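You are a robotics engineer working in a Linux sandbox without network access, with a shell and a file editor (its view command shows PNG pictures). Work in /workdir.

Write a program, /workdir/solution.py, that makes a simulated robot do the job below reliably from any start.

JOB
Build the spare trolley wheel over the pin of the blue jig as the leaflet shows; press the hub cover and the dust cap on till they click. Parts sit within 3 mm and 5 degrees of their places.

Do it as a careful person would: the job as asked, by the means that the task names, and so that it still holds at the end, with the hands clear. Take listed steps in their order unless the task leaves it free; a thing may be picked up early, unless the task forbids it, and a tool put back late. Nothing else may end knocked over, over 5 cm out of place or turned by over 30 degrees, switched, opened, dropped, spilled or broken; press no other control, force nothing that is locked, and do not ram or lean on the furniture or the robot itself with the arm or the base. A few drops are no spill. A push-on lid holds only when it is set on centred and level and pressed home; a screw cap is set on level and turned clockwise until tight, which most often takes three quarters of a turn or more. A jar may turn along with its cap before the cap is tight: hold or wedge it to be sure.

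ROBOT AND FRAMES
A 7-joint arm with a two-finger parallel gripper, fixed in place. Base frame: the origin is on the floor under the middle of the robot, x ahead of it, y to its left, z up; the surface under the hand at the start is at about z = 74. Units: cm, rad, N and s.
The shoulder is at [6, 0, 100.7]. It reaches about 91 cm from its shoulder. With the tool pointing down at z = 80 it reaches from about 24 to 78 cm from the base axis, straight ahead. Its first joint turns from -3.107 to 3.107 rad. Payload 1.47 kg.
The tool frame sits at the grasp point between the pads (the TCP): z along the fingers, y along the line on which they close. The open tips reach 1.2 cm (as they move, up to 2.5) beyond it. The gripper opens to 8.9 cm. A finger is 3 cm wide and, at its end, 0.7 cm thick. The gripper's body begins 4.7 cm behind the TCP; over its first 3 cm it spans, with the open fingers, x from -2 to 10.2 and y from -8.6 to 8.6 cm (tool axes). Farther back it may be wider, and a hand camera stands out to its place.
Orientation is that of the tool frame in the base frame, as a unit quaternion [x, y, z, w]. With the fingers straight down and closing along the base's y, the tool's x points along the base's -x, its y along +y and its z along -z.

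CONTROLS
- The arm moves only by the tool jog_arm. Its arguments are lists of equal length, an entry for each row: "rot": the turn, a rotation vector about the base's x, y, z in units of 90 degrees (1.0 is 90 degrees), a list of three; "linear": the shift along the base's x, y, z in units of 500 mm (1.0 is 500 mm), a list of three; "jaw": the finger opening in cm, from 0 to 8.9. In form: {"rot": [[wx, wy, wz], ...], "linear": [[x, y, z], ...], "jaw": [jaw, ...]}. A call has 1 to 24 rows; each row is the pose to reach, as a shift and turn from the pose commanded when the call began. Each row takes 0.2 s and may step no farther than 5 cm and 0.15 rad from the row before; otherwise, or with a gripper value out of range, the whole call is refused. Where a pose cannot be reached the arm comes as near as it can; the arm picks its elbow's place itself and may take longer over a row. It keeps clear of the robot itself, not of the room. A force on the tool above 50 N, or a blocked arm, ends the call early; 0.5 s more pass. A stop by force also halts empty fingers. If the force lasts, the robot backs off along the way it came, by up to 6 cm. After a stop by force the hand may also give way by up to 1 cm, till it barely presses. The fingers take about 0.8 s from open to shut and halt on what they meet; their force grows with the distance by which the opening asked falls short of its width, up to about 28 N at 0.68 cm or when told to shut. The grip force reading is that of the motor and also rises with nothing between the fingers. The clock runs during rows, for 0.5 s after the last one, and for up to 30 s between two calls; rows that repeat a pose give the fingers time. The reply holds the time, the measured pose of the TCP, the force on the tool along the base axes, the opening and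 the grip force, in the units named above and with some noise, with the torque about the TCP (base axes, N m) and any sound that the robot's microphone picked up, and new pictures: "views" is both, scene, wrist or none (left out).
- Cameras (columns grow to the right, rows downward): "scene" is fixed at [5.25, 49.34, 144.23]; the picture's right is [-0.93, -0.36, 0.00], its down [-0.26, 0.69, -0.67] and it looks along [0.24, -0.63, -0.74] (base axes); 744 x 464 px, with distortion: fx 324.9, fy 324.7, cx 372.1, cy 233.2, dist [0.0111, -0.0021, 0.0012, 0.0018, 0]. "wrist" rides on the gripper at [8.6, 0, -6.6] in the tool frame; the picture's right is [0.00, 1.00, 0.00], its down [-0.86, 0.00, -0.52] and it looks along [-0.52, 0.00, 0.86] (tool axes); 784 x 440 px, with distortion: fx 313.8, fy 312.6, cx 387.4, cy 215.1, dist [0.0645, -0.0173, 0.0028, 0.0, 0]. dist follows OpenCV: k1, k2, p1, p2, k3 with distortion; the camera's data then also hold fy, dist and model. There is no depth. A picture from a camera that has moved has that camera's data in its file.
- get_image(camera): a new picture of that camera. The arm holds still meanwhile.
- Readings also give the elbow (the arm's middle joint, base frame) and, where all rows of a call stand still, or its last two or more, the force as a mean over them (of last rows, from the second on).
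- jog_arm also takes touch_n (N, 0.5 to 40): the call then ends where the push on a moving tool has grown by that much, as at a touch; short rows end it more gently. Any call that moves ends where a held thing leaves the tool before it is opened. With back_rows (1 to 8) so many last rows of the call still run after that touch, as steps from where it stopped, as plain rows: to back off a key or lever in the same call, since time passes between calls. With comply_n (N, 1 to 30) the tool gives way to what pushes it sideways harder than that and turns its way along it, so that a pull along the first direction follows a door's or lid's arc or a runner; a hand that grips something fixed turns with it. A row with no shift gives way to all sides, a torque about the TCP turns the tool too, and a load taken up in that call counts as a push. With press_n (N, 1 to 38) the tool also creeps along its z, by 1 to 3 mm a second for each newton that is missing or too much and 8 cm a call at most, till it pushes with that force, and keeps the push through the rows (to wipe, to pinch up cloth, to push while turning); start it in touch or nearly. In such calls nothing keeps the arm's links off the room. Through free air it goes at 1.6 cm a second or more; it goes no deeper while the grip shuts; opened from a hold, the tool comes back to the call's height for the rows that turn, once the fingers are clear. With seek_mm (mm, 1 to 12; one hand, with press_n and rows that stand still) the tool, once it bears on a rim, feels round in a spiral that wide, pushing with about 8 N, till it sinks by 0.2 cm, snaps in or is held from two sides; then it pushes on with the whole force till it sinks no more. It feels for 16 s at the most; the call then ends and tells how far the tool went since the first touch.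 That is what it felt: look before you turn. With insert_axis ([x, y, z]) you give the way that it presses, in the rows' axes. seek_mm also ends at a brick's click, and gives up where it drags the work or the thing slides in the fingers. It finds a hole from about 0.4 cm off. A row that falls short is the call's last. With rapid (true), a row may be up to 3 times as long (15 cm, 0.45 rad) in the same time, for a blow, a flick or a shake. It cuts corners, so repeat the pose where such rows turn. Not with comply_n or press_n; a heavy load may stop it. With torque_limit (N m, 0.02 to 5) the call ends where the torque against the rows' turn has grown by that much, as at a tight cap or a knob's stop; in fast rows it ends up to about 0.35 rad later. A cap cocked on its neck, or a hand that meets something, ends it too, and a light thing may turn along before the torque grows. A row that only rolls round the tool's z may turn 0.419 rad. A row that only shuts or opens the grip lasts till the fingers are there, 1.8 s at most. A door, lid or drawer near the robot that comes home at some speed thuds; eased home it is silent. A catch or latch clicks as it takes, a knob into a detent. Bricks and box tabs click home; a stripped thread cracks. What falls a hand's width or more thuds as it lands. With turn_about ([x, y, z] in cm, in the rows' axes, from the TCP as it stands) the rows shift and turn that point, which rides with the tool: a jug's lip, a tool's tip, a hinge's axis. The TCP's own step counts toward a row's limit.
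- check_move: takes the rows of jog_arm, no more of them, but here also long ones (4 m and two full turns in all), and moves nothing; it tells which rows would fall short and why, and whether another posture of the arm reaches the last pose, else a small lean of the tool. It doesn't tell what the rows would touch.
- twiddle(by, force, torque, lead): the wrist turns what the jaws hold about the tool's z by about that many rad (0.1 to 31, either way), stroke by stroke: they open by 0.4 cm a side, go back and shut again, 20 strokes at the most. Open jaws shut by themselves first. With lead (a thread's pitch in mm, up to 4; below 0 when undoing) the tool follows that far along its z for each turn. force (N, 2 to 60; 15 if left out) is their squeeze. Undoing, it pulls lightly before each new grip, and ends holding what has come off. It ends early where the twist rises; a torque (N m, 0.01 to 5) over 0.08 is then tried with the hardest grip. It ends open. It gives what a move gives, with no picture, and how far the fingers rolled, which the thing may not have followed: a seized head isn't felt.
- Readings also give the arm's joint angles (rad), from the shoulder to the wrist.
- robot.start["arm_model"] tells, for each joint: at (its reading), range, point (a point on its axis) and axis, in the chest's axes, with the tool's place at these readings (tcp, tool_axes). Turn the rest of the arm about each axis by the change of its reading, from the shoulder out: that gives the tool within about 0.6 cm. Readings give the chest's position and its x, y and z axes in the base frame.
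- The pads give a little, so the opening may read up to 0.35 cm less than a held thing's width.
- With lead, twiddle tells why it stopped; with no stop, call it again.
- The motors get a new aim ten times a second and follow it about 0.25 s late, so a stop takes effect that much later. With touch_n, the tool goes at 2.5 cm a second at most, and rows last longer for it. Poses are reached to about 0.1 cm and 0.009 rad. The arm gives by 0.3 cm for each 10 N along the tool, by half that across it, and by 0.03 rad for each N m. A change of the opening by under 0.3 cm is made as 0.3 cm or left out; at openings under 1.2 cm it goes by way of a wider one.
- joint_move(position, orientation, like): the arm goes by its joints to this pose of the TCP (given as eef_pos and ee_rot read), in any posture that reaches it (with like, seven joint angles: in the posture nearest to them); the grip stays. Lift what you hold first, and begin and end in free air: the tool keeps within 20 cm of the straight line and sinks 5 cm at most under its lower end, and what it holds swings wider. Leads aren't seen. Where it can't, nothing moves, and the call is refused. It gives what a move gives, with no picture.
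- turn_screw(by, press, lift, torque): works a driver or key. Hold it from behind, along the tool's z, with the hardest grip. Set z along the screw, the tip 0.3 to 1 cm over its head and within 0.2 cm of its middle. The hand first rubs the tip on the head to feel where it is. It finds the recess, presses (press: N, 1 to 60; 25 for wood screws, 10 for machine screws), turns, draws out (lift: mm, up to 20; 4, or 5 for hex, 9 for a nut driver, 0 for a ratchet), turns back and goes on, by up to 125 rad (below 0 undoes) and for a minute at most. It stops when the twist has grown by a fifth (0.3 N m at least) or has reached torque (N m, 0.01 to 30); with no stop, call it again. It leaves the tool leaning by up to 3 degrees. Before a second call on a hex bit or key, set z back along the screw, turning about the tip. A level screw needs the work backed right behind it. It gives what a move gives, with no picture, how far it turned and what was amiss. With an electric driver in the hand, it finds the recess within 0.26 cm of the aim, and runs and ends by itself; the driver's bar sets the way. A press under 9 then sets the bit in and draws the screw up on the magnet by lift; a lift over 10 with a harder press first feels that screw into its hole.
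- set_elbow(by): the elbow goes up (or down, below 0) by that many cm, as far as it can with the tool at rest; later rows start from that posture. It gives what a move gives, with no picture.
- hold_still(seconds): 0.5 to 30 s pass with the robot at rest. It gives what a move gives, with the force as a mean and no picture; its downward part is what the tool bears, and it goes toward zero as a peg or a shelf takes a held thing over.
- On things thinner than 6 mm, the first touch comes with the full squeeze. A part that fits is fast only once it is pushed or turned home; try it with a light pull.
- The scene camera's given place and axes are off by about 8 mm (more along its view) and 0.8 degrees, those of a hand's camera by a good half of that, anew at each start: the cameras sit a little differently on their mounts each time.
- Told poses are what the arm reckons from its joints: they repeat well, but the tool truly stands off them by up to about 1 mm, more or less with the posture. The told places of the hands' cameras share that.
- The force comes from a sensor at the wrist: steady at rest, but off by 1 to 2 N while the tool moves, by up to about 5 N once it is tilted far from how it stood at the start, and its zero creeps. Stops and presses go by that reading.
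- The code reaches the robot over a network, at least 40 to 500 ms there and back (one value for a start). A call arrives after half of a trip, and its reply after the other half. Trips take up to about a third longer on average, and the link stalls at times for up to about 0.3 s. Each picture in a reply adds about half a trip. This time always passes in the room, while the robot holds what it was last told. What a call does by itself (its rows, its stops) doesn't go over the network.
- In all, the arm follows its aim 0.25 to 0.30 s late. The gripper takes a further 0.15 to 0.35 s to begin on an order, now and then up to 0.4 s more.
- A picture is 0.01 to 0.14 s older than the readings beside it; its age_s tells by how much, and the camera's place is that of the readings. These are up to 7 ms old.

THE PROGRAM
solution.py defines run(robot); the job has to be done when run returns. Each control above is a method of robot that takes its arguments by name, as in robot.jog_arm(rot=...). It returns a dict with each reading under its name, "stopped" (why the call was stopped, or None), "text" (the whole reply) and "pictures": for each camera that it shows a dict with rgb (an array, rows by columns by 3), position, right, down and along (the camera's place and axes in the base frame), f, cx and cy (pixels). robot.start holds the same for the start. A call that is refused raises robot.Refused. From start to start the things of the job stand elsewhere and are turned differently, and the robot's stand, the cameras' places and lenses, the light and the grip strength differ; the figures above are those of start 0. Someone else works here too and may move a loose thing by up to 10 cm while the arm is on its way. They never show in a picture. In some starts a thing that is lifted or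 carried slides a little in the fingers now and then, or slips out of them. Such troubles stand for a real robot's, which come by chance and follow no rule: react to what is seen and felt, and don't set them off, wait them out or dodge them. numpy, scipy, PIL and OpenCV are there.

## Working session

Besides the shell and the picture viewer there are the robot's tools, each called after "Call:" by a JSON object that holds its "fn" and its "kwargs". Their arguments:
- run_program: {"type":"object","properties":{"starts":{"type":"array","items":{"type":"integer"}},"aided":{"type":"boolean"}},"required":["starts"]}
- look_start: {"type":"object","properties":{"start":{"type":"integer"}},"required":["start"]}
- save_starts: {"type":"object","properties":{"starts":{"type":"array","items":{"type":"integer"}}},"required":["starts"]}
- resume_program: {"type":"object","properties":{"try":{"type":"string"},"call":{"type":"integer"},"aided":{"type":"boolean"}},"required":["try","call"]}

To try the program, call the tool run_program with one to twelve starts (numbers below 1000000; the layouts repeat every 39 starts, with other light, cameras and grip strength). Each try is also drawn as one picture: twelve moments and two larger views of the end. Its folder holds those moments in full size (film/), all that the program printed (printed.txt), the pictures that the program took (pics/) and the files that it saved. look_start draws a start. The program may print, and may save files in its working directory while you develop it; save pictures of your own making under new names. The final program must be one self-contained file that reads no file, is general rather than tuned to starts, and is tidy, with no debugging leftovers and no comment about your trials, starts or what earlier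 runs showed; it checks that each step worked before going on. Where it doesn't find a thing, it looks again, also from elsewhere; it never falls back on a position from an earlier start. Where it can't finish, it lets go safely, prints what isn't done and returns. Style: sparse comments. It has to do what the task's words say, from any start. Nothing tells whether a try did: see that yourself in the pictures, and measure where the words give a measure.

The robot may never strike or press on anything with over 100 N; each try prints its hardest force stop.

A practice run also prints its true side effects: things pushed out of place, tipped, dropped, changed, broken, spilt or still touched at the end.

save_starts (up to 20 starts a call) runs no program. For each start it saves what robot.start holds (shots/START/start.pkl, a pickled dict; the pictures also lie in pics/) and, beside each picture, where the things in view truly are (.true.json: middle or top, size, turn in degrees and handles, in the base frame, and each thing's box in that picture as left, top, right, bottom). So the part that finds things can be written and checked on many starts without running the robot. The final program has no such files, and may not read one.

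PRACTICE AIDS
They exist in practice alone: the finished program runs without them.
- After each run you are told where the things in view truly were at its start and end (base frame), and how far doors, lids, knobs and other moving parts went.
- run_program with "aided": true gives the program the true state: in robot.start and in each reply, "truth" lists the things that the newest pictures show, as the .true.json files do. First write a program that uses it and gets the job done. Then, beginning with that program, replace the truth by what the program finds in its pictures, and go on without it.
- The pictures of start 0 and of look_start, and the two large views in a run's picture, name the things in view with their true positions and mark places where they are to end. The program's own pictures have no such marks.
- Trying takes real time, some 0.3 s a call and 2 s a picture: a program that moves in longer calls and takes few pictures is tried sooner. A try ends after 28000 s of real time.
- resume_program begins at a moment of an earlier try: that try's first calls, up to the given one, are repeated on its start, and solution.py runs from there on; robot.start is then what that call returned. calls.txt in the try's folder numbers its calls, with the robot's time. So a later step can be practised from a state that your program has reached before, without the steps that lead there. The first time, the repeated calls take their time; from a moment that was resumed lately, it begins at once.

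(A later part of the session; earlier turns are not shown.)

```bash
cd /workdir && sed -n 800,1180p solution.py
```

```text
    def neighbours(self, part):
        return [other for other in self.loose if other.match > 0.4 and flat_distance(other.middle, part.middle) > 2]

    def plan_grip(self, part):
        """The way to hold the tool that is in reach, keeps clear of the other things and leans least."""
        points = np.vstack([body.outline(part.base + UP * 9)[0] for body in self.stack + self.neighbours(part)] +
                           [self.leaflets[np.linalg.norm(self.leaflets - part.base, axis=1) < 22]])
        options = []
        for cost, axes, side in grip_choices(part, self.tries, self.wedged):
            place = grip_place(part, axes, side)
            gap = clearance(place, axes, grip_width(part, axes) + 1.6, points)
            cost += max(0, 1.5 - spare_reach(place, axes)) + max(0, 1.2 - gap) + 1.5 * (part.lying and gap < 0)
            options.append((cost, axes, side))
        return min(options, key=lambda option: option[0])[1:]

    def close_look(self, guess):
        """Looks for the part from just above where it should be."""
        upright = Body(guess.kind, np.r_[guess.middle[:2], guess.base[2]])
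        axes, side = self.plan_grip(upright)
        place = grip_place(upright, axes, side) + UP * 10
        for _ in range(15):
            if min(clearance(place - back * self.outward, axes, OPEN, self.leaflets) for back in (0, 10)) < 1:
                place = place + 0.5 * UP - self.outward
        self.arm.jaw = OPEN
        self.travel(place, axes, **self.guard)
        view, found = self.arm.look(), []
        for spot in self.spots(TopView(view), guess.kind):
            part = locate(view, spot, 0.4, self.stack)
            if self.tries and guess.kind not in TUBES:
                askew = locate_askew(view, spot, self.stack)
                part = askew if askew.match > max(part.match + 0.15, 0.4) else part
                part = either_way(part, lambda kind: locate(view, Body(kind, spot.base), 0.6, self.stack))
            doubt = max(0, 1 - spot.match - part.match)
            if part.match > 0.25 and doubt < 0.28:
                found.append((flat_distance(part.middle, guess.middle) + 40 * doubt, part))
        found = [part for _, part in sorted(found, key=lambda option: option[0])]
        if any(part.lying for part in found):
            # From one side alone, a standing tube looks much like a lying one.
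            self.arm.go(self.arm.place + axes[:, 1] * 8 * (-1) ** self.tries, **self.guard)
            views = [view, self.arm.look()]
            found = [best_of(locate_fallen(views, part, self.stack) if part.lying else
                             refine(views, part, (0.3, 0.3, 0.05), others=self.stack) for part in found)]
        return found[0] if found else None

    def look_round(self, kind, point):
        """Looks for a flat part where it fell."""
        self.arm.jaw = OPEN
        views = [self.overview(bearing_of(point) + spin, flat_distance(point, SHOULDER) - 6, 18) for spin in (0.03, -0.15)]
        find = lambda kind: locate_dropped(views, kind, np.r_[point[:2], TABLE])
        part = either_way(find(kind), find)
        return part if part.match > 0.3 else None

    def seek(self, kind):
        fall, self.fall = self.fall, None
        part = self.look_round(kind, fall) if fall is not None and kind not in TUBES else None
        if part:
            return part
        for looks in ((), ((-0.3, 49), (0.3, 49)), ((0, 42), (-0.55, 57), (0.55, 57)), ((-0.15, 64), (0.15, 64))):
            if looks:
                self.survey([kind], looks)
            guesses = [part for part in self.loose if part.kind == kind and (self.tries or part.match > 0.3)]
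            for guess in sorted(guesses, key=lambda part: -part.match)[:3]:
                self.loose.remove(guess)
                part = self.close_look(guess)
                if part:
                    return part
            self.tries += 1
        raise Stuck(f'the {kind} was not found')

    def pick(self, part):
        """Grips the part and lifts it. Tells whether it is held so that it can go over the pin."""
        arm, (_, low, _, shift) = self.arm, GRIP[part.kind]
        axes, side = self.plan_grip(part)
        width, self.wedged = grip_width(part, axes), part.lying and not by_ends(part, axes)
        hover = UP * 5 if part.lying else part.axis * (HEIGHT[part.kind] - low + 1.5 + min(part.tilt, 0.3) * RADIUS[part.kind])
        arm.jaw = width + 1.6
        if not self.travel(grip_place(part, axes, side) + hover, axes, **self.guard):
            return False
        part = locate(arm.look(), part, 0.5, self.stack, lean=0.05 if part.tilt > 0.01 else 1e-4)
        place = grip_place(part, axes, side)
        if part.match < 0.22 or not arm.go(place + hover):
            return False
        arm.go(place, step=0.4, touch_n=6)
        if np.linalg.norm(arm.place - place) > (0.25 if self.wedged else 0.8 if part.lying else 0.5):
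            arm.go(place + hover, step=1.5)
            return False
        arm.grip(0)
        if abs(arm.width - width) > 0.4:
            return False
        self.held = held = part.moved(arm.told[1].T, -arm.told[1].T @ arm.told[0])
        self.wedged = False
        if by_ends(part, axes):
            return False
        # The pads centre the part and set it square to their closing line.
        axis = unit(held.axis * [1, 0, 1]) * (np.sign(held.axis[0]) if part.lying else 1)
        self.held = Body(part.kind, held.middle * [1, 0, 1] + [0, side * shift, 0] - axis * HEIGHT[part.kind] / 2, axis)
        arm.go(arm.place + UP * 2, step=0.7)
        if part.lying and self.holds():
            # The hand has to lie nearly flat to stand the tube up; pointing across keeps the forearm off the table.
            self.spin = -np.copysign(1.2, bearing_of(self.pin))
            self.travel(self.pin + UP * 20, attitude(bearing_of(self.pin)))
        return self.holds()

    def holds(self):
        return self.held is not None and abs(self.arm.width - grip_width(self.held, np.eye(3))) < 0.5

    def carried(self):
        return self.held.moved(self.arm.told[1], self.arm.told[0])

    def lean(self):
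        """The hand's lean at which the held part is upright."""
        return np.arctan2(self.held.axis[0], -self.held.axis[2])

    def let_go(self):
        self.held, self.spin = None, 0.0
        self.arm.grip(self.arm.width + 1.2)
        self.rise()
        if self.arm.twisted:
            self.overview(bearing_of(self.pin))

    def pose_for(self, point, spin=0.0):
        """The tool pose that stands the held part upright on point."""
        axes = attitude(bearing_of(self.pin) + self.spin + spin, self.lean())
        axes = turn(np.cross(axes @ self.held.axis, UP)) @ axes
        return point - axes @ self.held.base, axes

    def sight(self):
        """Holds the part upright beside the pin and measures how it sits in the fingers."""
        back = self.outward * (min(RADIUS[self.held.kind], 4) + 1)
        place, axes = self.pose_for(np.r_[self.pin[:2], PIN_TIP + 2] - back)
        if not (self.travel(place, axes, place[2]) and self.holds()):
            return False
        view = self.arm.look()
        guess = self.held.moved(view.tool_axes, view.tool)
        seen = locate_held(view, guess)
        self.held = seen.moved(view.tool_axes.T, -view.tool_axes.T @ view.tool)
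        return seen.match > 0.25 or seen.kind in TUBES or self.tries > 2

    def work_down(self, pose, level_now, seat, limit, turn_above, click=False):
        """Pushes down step by step; against resistance the hand circles, and above that level it also turns."""
        arm, clicks = self.arm, self.arm.clicks
        zero = arm.rest()[2]
        arm.go(*pose(seat - 0.3, 0), step=0.25, touch_n=3)
        aim = lowest = level_now()
        spin = force = drag = idle = 0
        wanted = limit if click else 8
        for count in range(70):
            stuck = level_now() > lowest - 0.06
            drag = drag if stuck else force
            if arm.clicks > clicks if click else level_now() < seat + 0.15 and force > min(drag + 3, 0.8 * limit):
                return click or level_now() > seat - 0.6
            idle = idle + 1 if stuck and force > 0.8 * limit else 0
            wanted = min(limit, wanted + 2.5 * (stuck and force > wanted - 4))
            lowest = min(lowest, level_now())
            if idle > 6 or lowest < seat - 0.9 or arm.fell_short:
                return False
            drop = np.clip((wanted - force) / 25, -0.3, 0.35)
            turning = (0.09 if count % 28 < 14 else -0.09) * (force > 4 and lowest > turn_above)
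            radius = 0.05 * idle + 0.07 * (force > 4)
            poses = []
            for k in (0.2, 0.4, 0.6, 0.8, 1, 1, 1) if radius else (0.5, 1, 1, 1):
                place, axes = pose(aim - k * drop, spin + k * turning)
                phase = 2.5 * np.pi * k + count
                poses.append((place - 0.015 * force * self.outward + radius * (k < 1) * np.array([np.cos(phase), np.sin(phase), 0]), axes))
            arm.rows(poses)
            aim, spin, force = aim - drop, spin + turning, arm.force[2] - zero
            if arm.reply['stopped']:
                aim = level_now()
        return False

    def insert(self, seat):
        """Brings the held part down over the pin and lets it go there. Tells whether that worked."""
        arm = self.arm
        level_now = lambda: self.carried().base[2] - PLATE
        pose = lambda level, spin=0: self.pose_for(np.r_[aim, PLATE + level], spin)
        clear, threaded = PIN_TIP - PLATE + 2, HEIGHT['sleeve'] + 0.3
        for offset in (0, 0, 0.25, -0.25):
            if not self.sight():
                return False
            aim = target = (self.pin + offset * turn(UP * self.spin) @ self.outward)[:2]
            arm.go(*pose(clear))
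            if arm.go(*pose(threaded), step=0.3, touch_n=3.5):
                for _ in range(3):
                    miss = target - self.carried().base[:2]
                    if np.linalg.norm(miss) > 0.035:
                        aim = aim + 0.7 * miss
                        arm.go(*pose(threaded))
                # A bearing is so close a fit that it binds at some angles.
                for spin in np.arange(7 if self.held.kind == 'bearing' else 1) * 0.12:
                    if spin:
                        arm.rows([pose(threaded, spin - 0.12)] * 2 + [pose(threaded, spin)] * 2)
                    arm.go(*pose(seat - 0.3, spin), step=0.12, touch_n=3.5)
                    if level_now() < PERCHED or not self.holds():
                        break
            if not self.holds():
                return False
            if level_now() < threaded - 0.05:
                # A flat hand reaches below the tube, and has no room to turn.
                slack, turn_above = (0.8, clear) if self.spin else (0.1, 0)
                if self.held.kind in TUBES and level_now() > seat + slack:
                    self.work_down(pose, level_now, seat, 10, turn_above)
                self.let_go()
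                return True
            arm.go(*pose(clear), step=1)
        return False

    def free_spot(self, part, radius=0):
        """The nearest bare place on the table that takes the part, or at least that radius, clear of the wheel."""
        radius, options = max(radius, RADIUS[part.kind]), []
        for top in self.tops:
            points, room = top.points[::7, ::7], top.room(part)[::7, ::7] - radius
            distance = lambda point: np.linalg.norm(points - point[:2], axis=-1)
            for other in self.neighbours(part) + [Body('tyre', self.pin)]:
                room = np.minimum(room, distance(other.base) - RADIUS[other.kind] - radius)
            cost = distance(part.base) + 20 * np.maximum(3 - room, 0) + 5 * np.maximum(abs(distance(SHOULDER) - 52) - 12, 0)
            cost += 5 * np.maximum(distance(self.pin) - 22, 0)
            best = np.unravel_index(cost.argmin(), cost.shape)
            options.append((cost[best], *points[best]))
        return np.r_[min(options)[1:], TABLE]

    def put_down(self, spot, axes=None):
        arm = self.arm
        if self.spin:
            self.overview(bearing_of(self.pin))
            axes = attitude(bearing_of(spot), self.lean() - np.pi / 2)
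        axes = arm.axes if axes is None else axes
        place = spot - axes @ self.held.base
        self.travel(place + UP * 10, axes, place[2] + 10)
        for touch in (3, 6):
            if self.holds() and arm.place[2] > place[2] + 1:
                arm.go(place - UP * 0.5, axes, step=0.4, touch_n=touch)
        self.let_go()

    def turn_over(self, part):
        """Grips an upturned part leaning one way, and sets it on its edge leaning the other way, so that it tips over."""
        arm, (first, last, height) = self.arm, OVERTURN[part.kind]
        self.fall = spot = self.free_spot(part, 10)
        if not self.pick(part):
            self.fall = part.middle
            return self.let_go()
        gripped = arm.axes
        if abs(self.lean() - first) > 0.15:
            return self.put_down(spot)
        across = np.copysign(np.pi / 2 - 0.25 * np.sign(last), np.cross(spot - SHOULDER, gripped[:, 0])[2])
        axes = attitude(bearing_of(spot) + across, last)
        place = spot + UP * height + axes[:, 2] * [4, 4, 0]
        self.travel(place + UP * 10, axes, PIN_TIP + 9)
        arm.go(place, axes, step=0.5, touch_n=3)
        if arm.place[2] > place[2] + 2.5:
            return self.put_down(spot, gripped)
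        self.fall = place
        arm.grip(arm.width + 1.0)
        arm.go(arm.place - 1.8 * RADIUS[part.kind] * axes[:, 2], step=0.7, touch_n=10)
        self.let_go()

    def make_room(self, kinds, point, radius):
        """Moves aside the loose parts that lie within radius of the point."""
        crowds = lambda part, gap: flat_distance(part.base, point) < radius + RADIUS[part.kind] + gap
        for _ in range(6):
            self.survey(kinds, ((0.2, 57), (-0.2, 57)))
            near = [self.close_look(part) for part in self.loose if part.kind in kinds and crowds(part, 1.2)]
            near = [part for part in near if part and crowds(part, 0.8)]
            if not near:
                return
            spot = self.free_spot(near[0])
            if self.pick(near[0]):
                self.put_down(spot)
            else:
                self.let_go()

    def inspect(self, kind, seat, spin=0.0):
        """The part as it sits on the pin; its match is 0 where it does not show there."""
        self.arm.jaw = OPEN
        self.travel(self.pin + UP * 13, attitude(bearing_of(self.pin) + spin), 0)
        view = self.arm.look()
        guess = Body(kind, np.r_[self.pin[:2], PLATE + seat])
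        starts = [guess] + search(view, guess, np.arange(-0.3, 6 - seat, 0.06)[:, None] * UP, self.stack)
        part = best_of(refine([view], start, (0.05, 0.05, 0.3), 0.05, self.stack) for start in starts)
        # The bare pin has nearly the sleeve's outline.
        if part.match < max(uncovered(view, part, self.stack), 0.42 if kind == 'sleeve' else 0.25):
            part.match = 0.0
        return part

    def press(self, part, seat):
        """Presses the part on with both finger tips. Tells whether it was felt or heard to go home."""
        arm = self.arm
        jaw, face, limit = PRESS[part.kind]
        above = PLATE + face + tip_reach(jaw)
        pose = lambda level, spin: (np.r_[self.pin[:2], above + level], attitude(bearing_of(self.pin) + spin))
        level_now = lambda: arm.told[0][2] - above
        arm.jaw = jaw
        arm.go(*pose(level_now(), 0))
        arm.go(*pose(part.base[2] - PLATE + 0.8 + RADIUS[part.kind] * np.sin(part.tilt), 0), step=0.5, touch_n=5)
        done = self.work_down(pose, level_now, seat, limit, PERCHED, part.kind in CLICKS)
        self.rise()
        return done

    def fetch(self, kind, seat):
        """Brings a part of that kind onto the pin. Tells whether it seems to be there."""
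        part = self.seek(kind)
        if part.kind == kind and self.pick(part) and self.insert(seat):
            return True
        self.loose = [other for other in self.loose if other.kind != kind]
        if part.kind != kind:
            self.turn_over(part)
        elif self.holds():
            self.loose.append(Body(kind, self.free_spot(part, 5 * part.lying)))
            self.put_down(self.loose[-1].base)
        elif self.held:
            self.fall = self.carried().middle
            self.loose.append(Body(kind, np.r_[self.fall[:2], TABLE]))
            self.let_go()
            return flat_distance(self.loose[-1].base, self.pin) < 2 and self.inspect(kind, seat).match > 0.32
        else:
            self.let_go()
            if part.lying and not self.wedged:
                self.make_room(['dish', 'tyre', 'cover', 'cap'], part.middle, 2)
        return False

    def settle(self, kind, seat):
        """Sees that the part is down on its seat, and helps it there. Tells whether it is on the pin at all."""
        pressed = False
        for spin in (0, 0, 0.7, -0.7, 0.3):
            part = self.inspect(kind, seat, spin)
            seen, gap = part.match > 0, part.base[2] - PLATE - seat
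            down = seen and part.tilt < 0.15 and -0.6 < gap < (0.4 if pressed or kind in CLICKS else 0.22)
            if (down or not seen) if pressed else (down and kind not in CLICKS):
                return True
            if kind in PRESS and part.tilt < 0.2 and (gap < 0.7 or kind not in CLICKS):
                pressed = self.press(part, seat)
            elif seen:
                if not (self.pick(part) and self.insert(seat)):
                    if self.holds():
                        raise Stuck(f'the {kind} could not be set straight')
                    self.let_go()
        if down:
            self.undone.append(f'the {kind} was not heard to click')
        elif seen:
            raise Stuck(f'the {kind} is not down on its seat')
        return seen

    def build(self):
        self.find_jig()
        self.survey(list(dict(STEPS)), ((0.25, 57), (-0.25, 57)))
        self.leaflets = np.reshape([point for top in self.tops for point in top.leaflets()], (-1, 3))
        for kind, seat in STEPS:
            self.fall, self.tries = None, 0
            if kind == 'dish':
                self.make_room(['tyre', 'cover', 'bearing', 'cap'], self.pin, RADIUS['dish'])
            if kind == 'tyre':
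                self.make_room(['cover', 'bearing', 'cap'], self.pin, RADIUS['tyre'])
            while not (self.fetch(kind, seat) and self.settle(kind, seat)):
                self.tries += 1
                if self.tries > 14:
                    raise Stuck(f'the {kind} could not be put on the pin')
            self.stack.append(Body(kind, np.r_[self.pin[:2], PLATE + seat]))

    def withdraw(self):
        if self.holds():
            self.rise()
            self.put_down(self.free_spot(self.carried()))
        self.let_go()
        self.rise(TABLE + 25)


def run(robot):
    job = Job(robot)
    for action in (job.build, job.withdraw):
        try:
            action()
        except (Stuck, robot.Refused, ValueError, cv2.error) as trouble:
            job.undone.append(str(trouble))
    job.undone += [f'the {kind} is not fitted' for kind, _ in STEPS[max(len(job.stack) - 1, 0):]]
    print('Not done: ' + '; '.join(job.undone) if job.undone else 'The wheel is built.')
```

```bash
cd /workdir && cmp solution.py runs/049_start400/solution.py && echo same; python3 - <<'E'
import collections
for s in range(400,412):
    rows=[l.split() for l in open(f'runs/049_start{s}/calls.txt')]
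    t=[float(r[1]) for r in rows]
    gaps=[(rows[i][0],rows[i][3],round(t[i]-t[i-1],1),t[i]) for i in range(1,len(t)) if t[i]-t[i-1]>9]
    print(s,t[-1],dict(collections.Counter(r[3] for r in rows)),gaps, [r for r in rows if len(r)>4][:5])
E
ls runs/049_start400/pics | head -20; ls runs/049_start400/film
```

```text
same
400 589.6 {'joint_move': 1, 'get_image': 58, 'jog_arm': 241, 'hold_still': 3} [('118', 'jog_arm', 16.6, 229.9), ('183', 'jog_arm', 24.6, 376.8)] []
401 452.1 {'joint_move': 1, 'get_image': 54, 'jog_arm': 222, 'hold_still': 4} [('72', 'jog_arm', 11.6, 116.1)] []
402 481.0 {'joint_move': 1, 'get_image': 54, 'jog_arm': 217, 'hold_still': 3} [('106', 'jog_arm', 11.9, 191.1)] []
403 516.3 {'joint_move': 1, 'get_image': 54, 'jog_arm': 269, 'hold_still': 4} [] []
404 404.8 {'joint_move': 1, 'get_image': 50, 'jog_arm': 202, 'hold_still': 3} [] []
405 457.6 {'joint_move': 1, 'get_image': 50, 'jog_arm': 221, 'hold_still': 4} [] []
406 406.7 {'joint_move': 1, 'get_image': 50, 'jog_arm': 202, 'hold_still': 3} [] []
407 496.7 {'joint_move': 1, 'get_image': 50, 'jog_arm': 216, 'hold_still': 3} [] []
408 566.4 {'joint_move': 1, 'get_image': 56, 'jog_arm': 230, 'hold_still': 3} [('147', 'jog_arm', 10.3, 294.4)] []
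409 535.2 {'joint_move': 1, 'get_image': 51, 'jog_arm': 248, 'hold_still': 5} [] []
410 454.9 {'joint_move': 1, 'get_image': 55, 'jog_arm': 236, 'hold_still': 4} [] []
411 429.1 {'joint_move': 1, 'get_image': 54, 'jog_arm': 227, 'hold_still': 3} [] []
000_scene.json
000_scene.png
000_wrist.json
000_wrist.png
002_wrist.json
002_wrist.png
005_wrist.json
005_wrist.png
007_wrist.json
007_wrist.png
009_wrist.json
009_wrist.png
012_wrist.json
012_wrist.png
015_wrist.json
015_wrist.png
017_wrist.json
017_wrist.png
020_wrist.json
020_wrist.png
00_0s.png
01_24s.png
02_48s.png
03_84s.png
04_107s.png
05_136s.png
06_171s.png
07_213s.png
08_272s.png
09_398s.png
10_495s.png
11_590s.png
```

```bash
cd /workdir && mkdir -p /tmp/chk && python3 - <<'E'
import glob, cv2, numpy as np, os
tiles=[]
for s in range(400,412):
    f=sorted(glob.glob(f'runs/049_start{s}/pics/*_wrist.png'))[-1]
    im=cv2.imread(f)[40:440,172:612]
    im=cv2.resize(im,(400,364))
    cv2.putText(im,str(s),(5,25),0,0.8,(0,0,255),2)
    tiles.append(im)
cv2.imwrite('/tmp/chk/ends.png',np.vstack([np.hstack(tiles[i:i+4]) for i in (0,4,8)]))
for s in range(400,412):
    fs=sorted(glob.glob(f'runs/049_start{s}/pics/*_wrist.png'))[10:]
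    tiles=[]
    for f in fs:
        im=cv2.resize(cv2.imread(f),(280,157),interpolation=cv2.INTER_AREA)
        cv2.putText(im,os.path.basename(f)[:3],(3,16),0,0.55,(0,0,255),2)
        tiles.append(im)
    while len(tiles)%7: tiles.append(np.zeros_like(tiles[0]))
    cv2.imwrite(f'/tmp/chk/sheet{s}.png',np.vstack([np.hstack(tiles[i:i+7]) for i in range(0,len(tiles),7)]))
E
```

```text
(no output)
```

View /tmp/chk/ends.png

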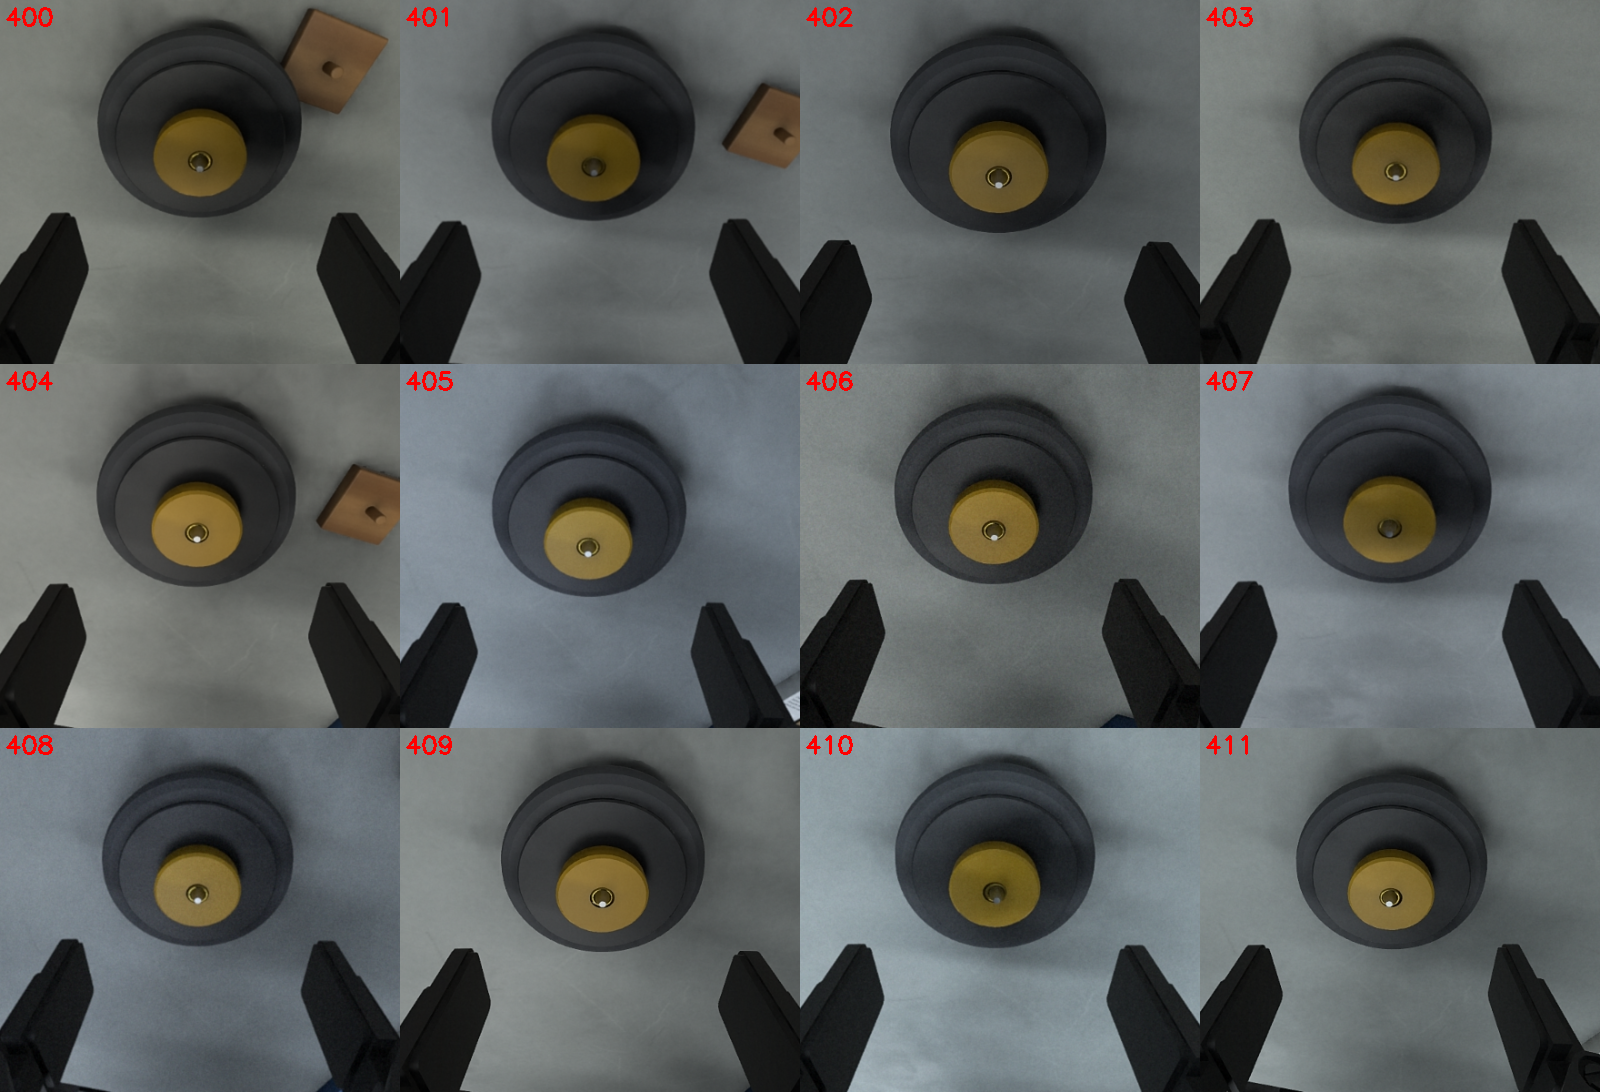

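View /tmp/chk/sheet400.png

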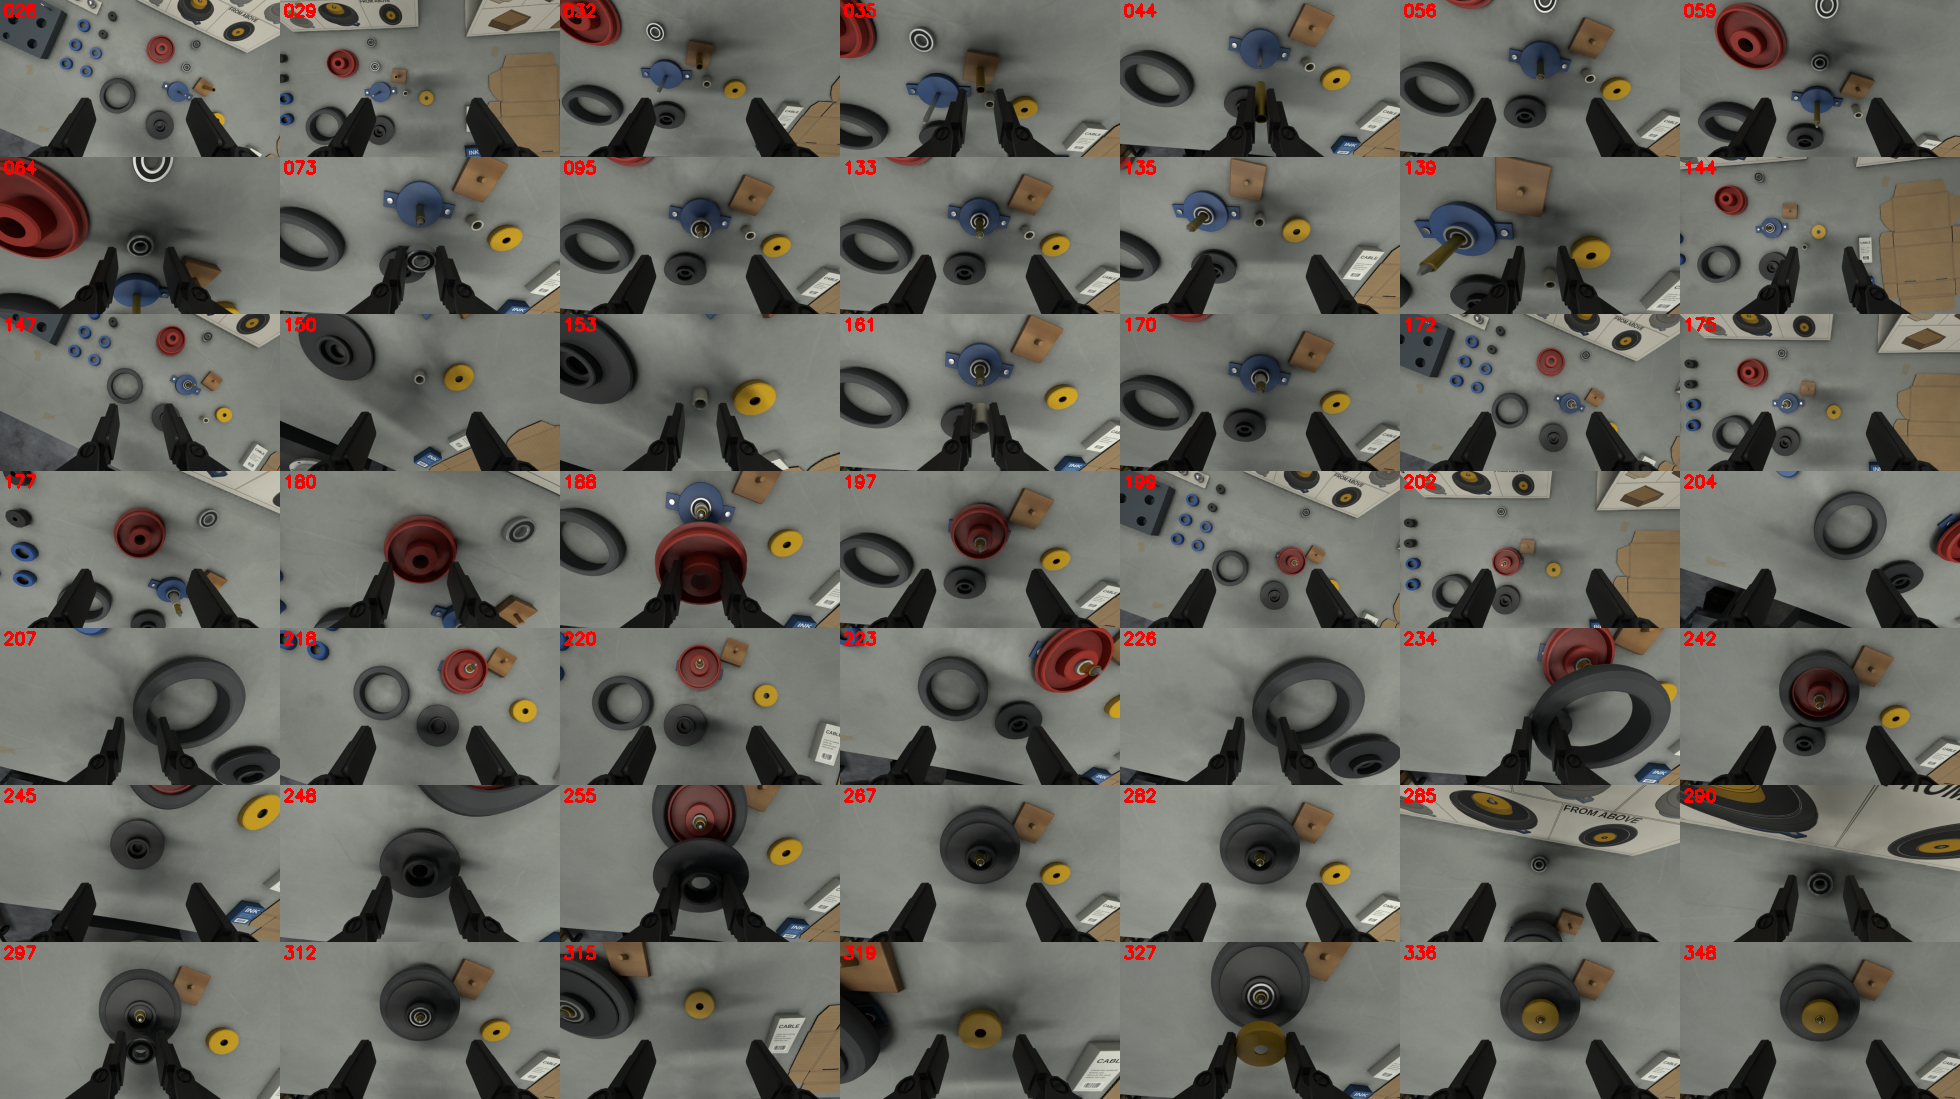

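View /tmp/chk/sheet401.png

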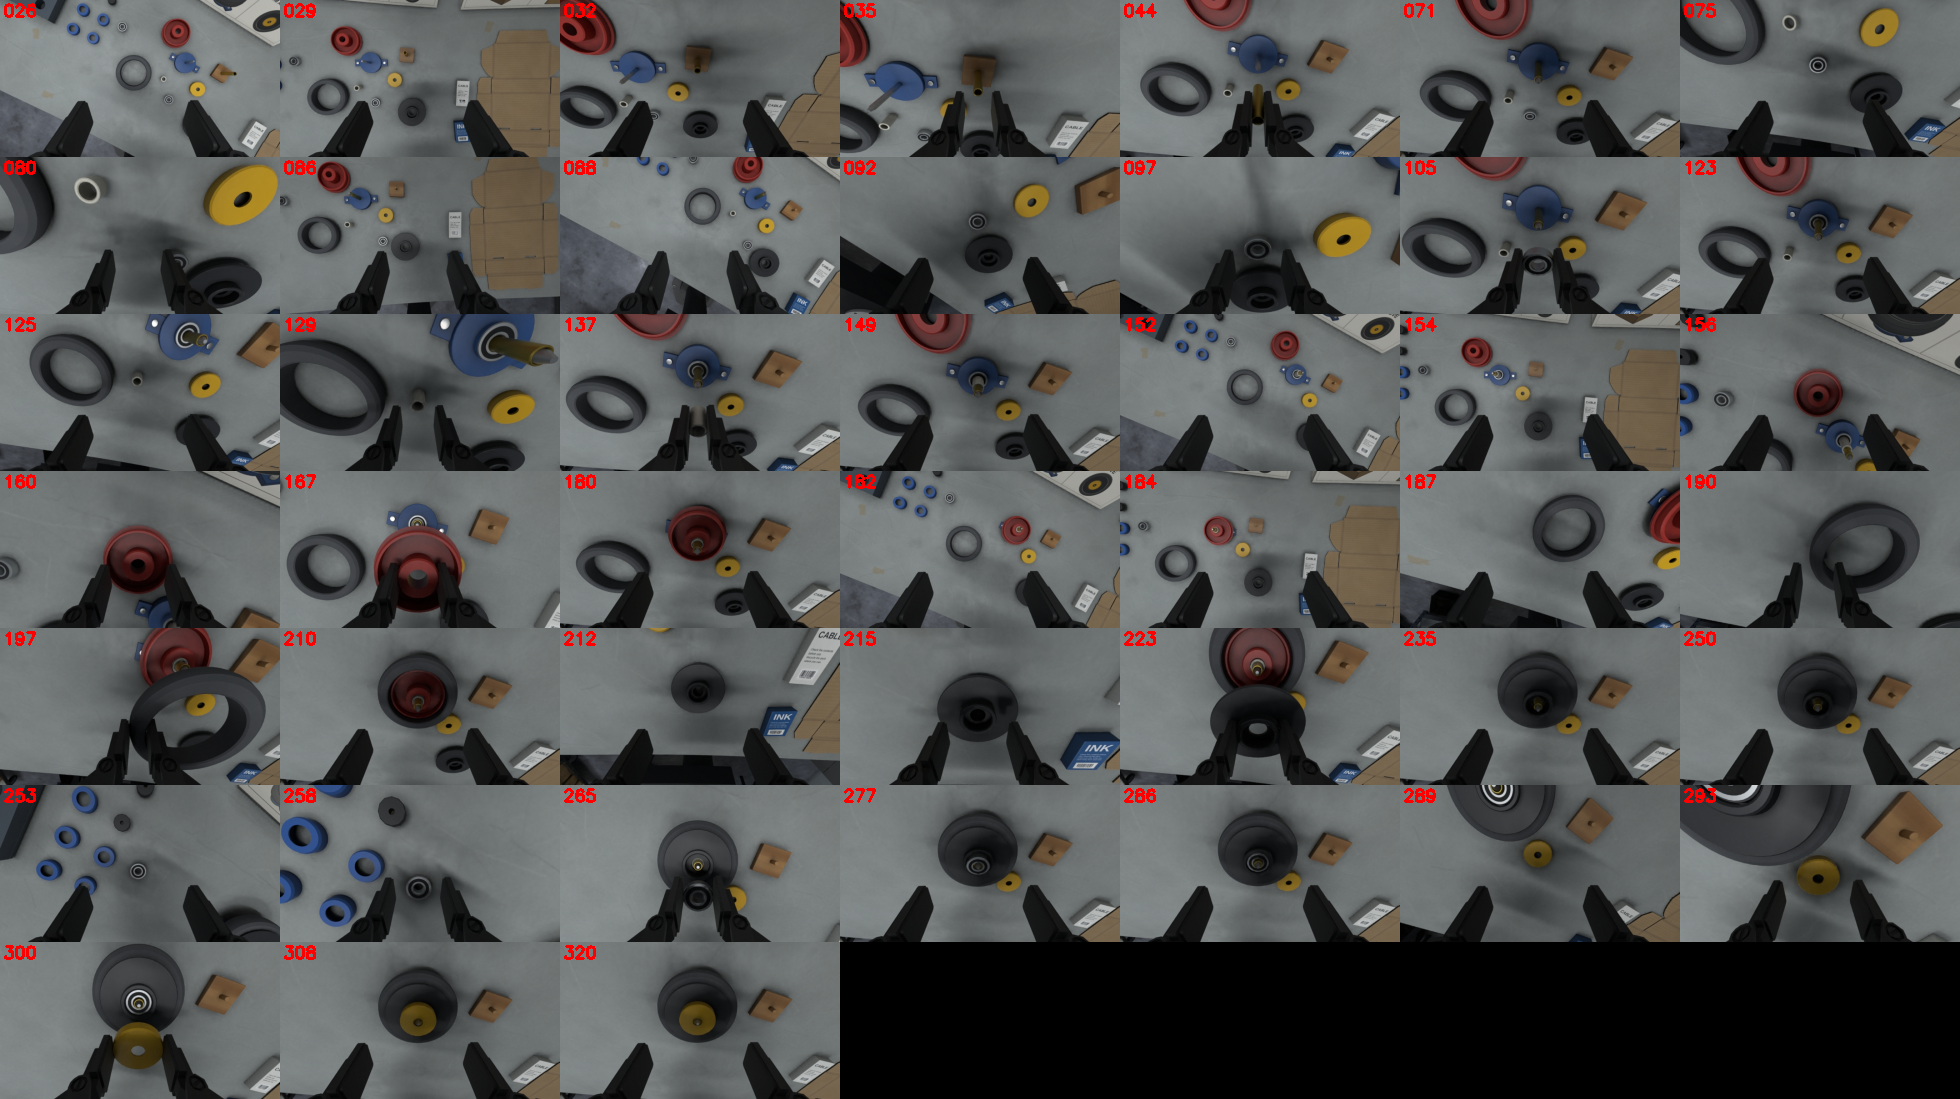

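View /tmp/chk/sheet402.png

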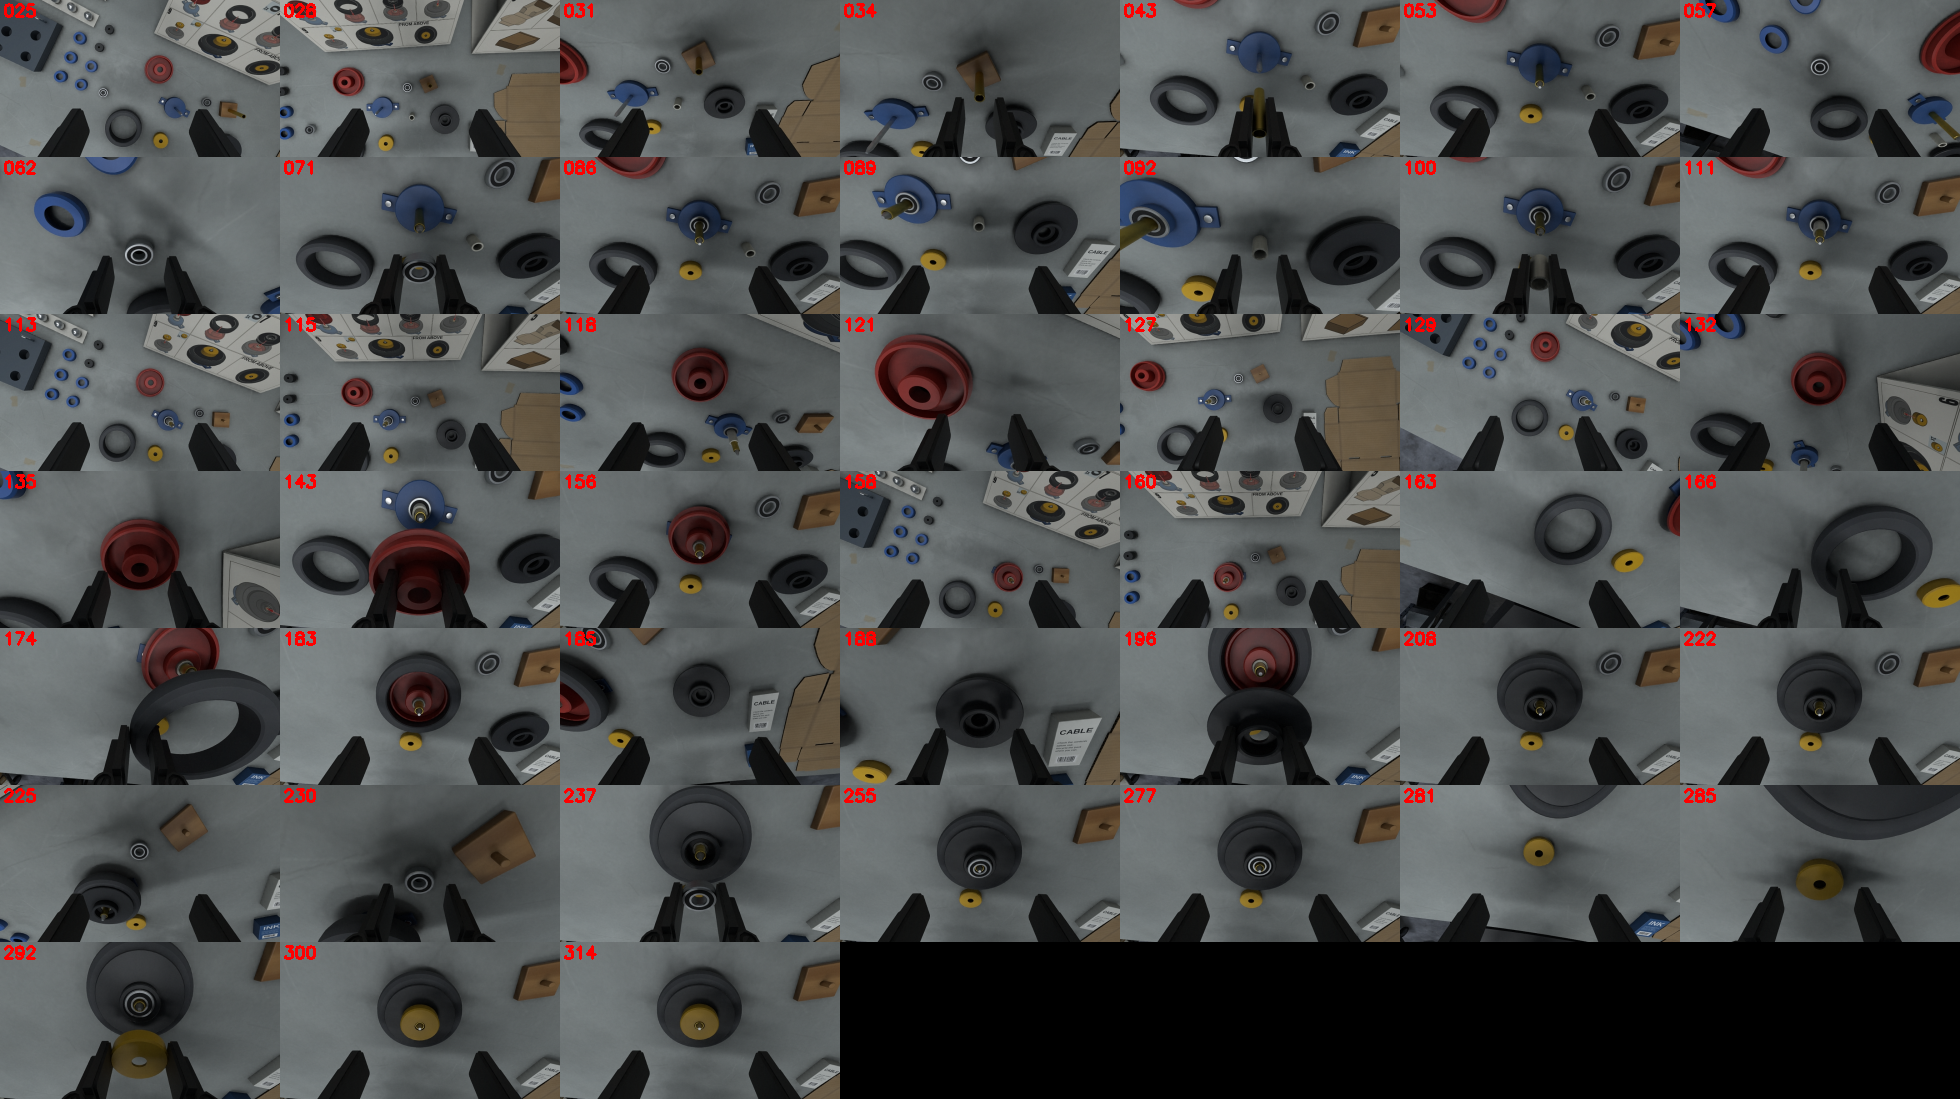

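View /tmp/chk/sheet403.png

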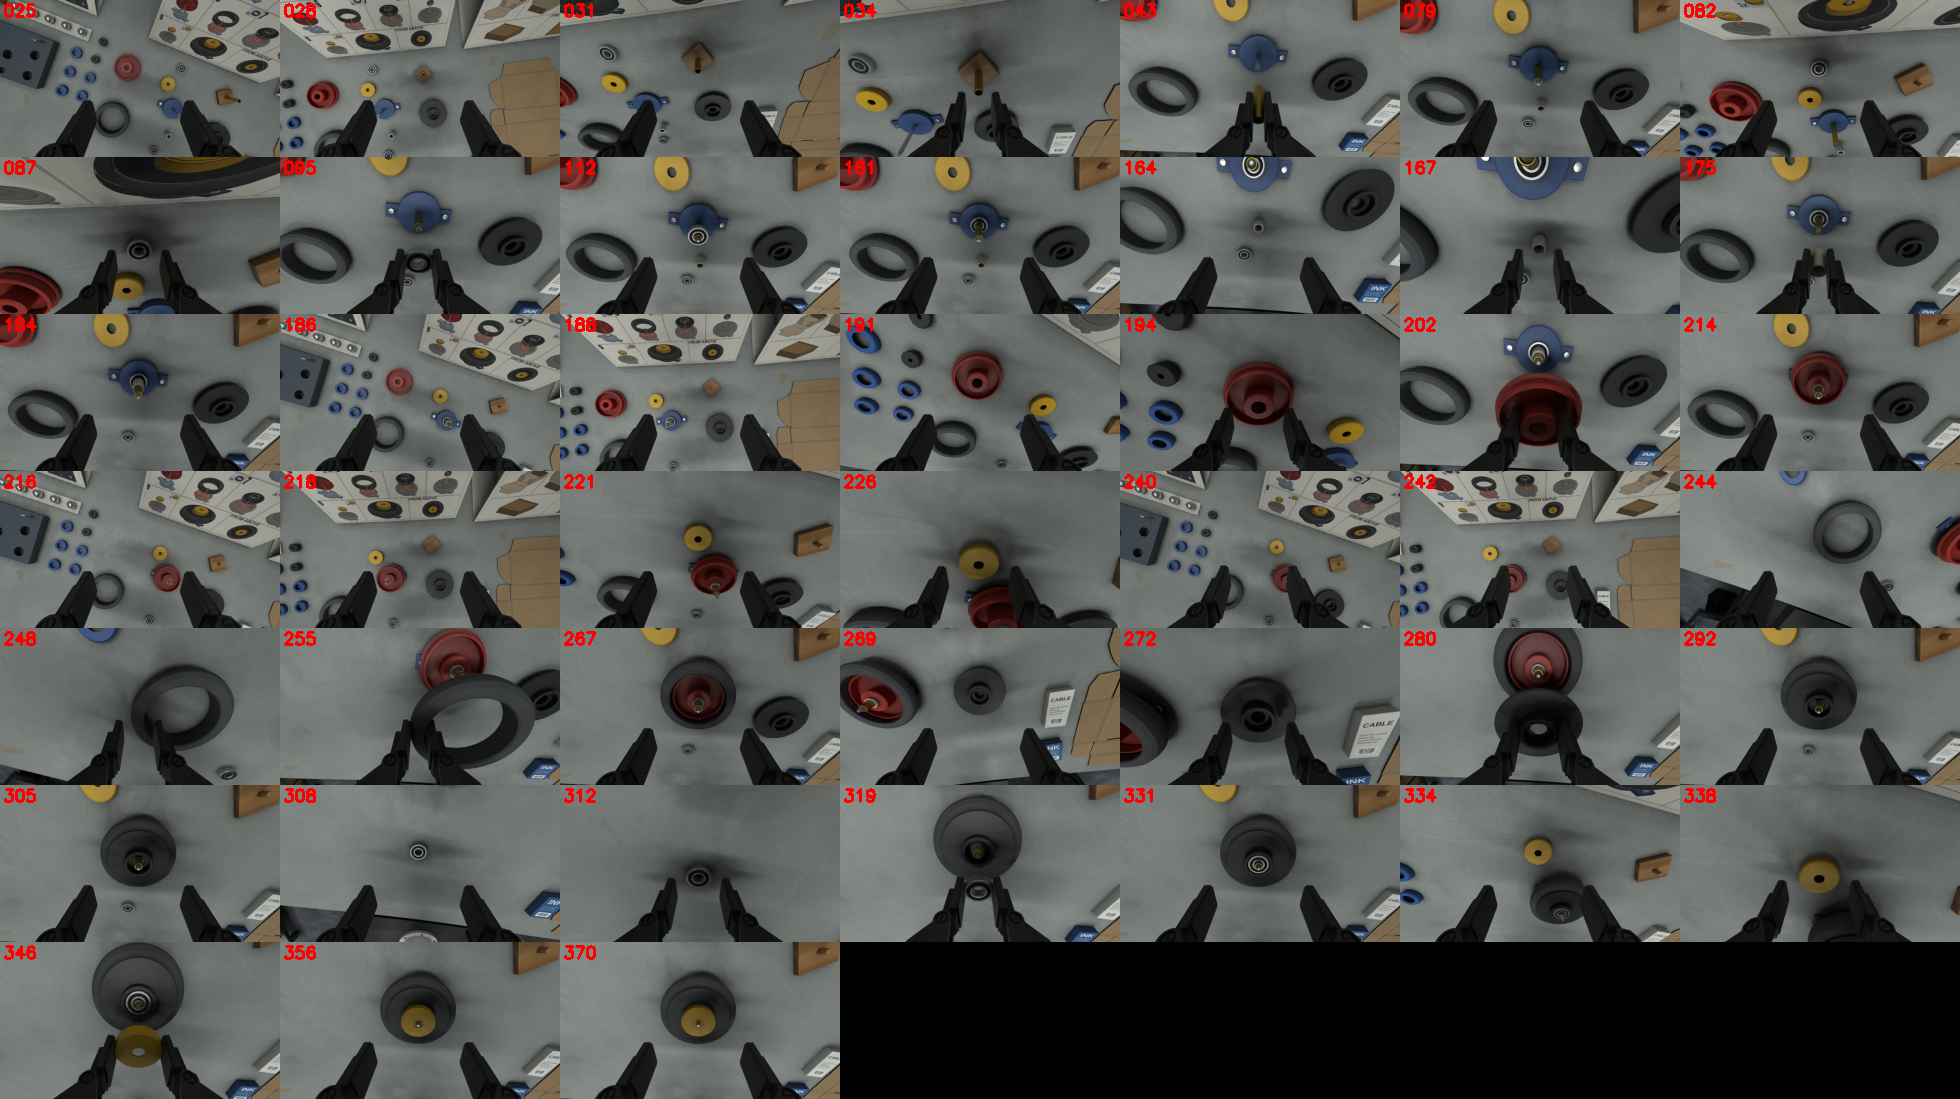

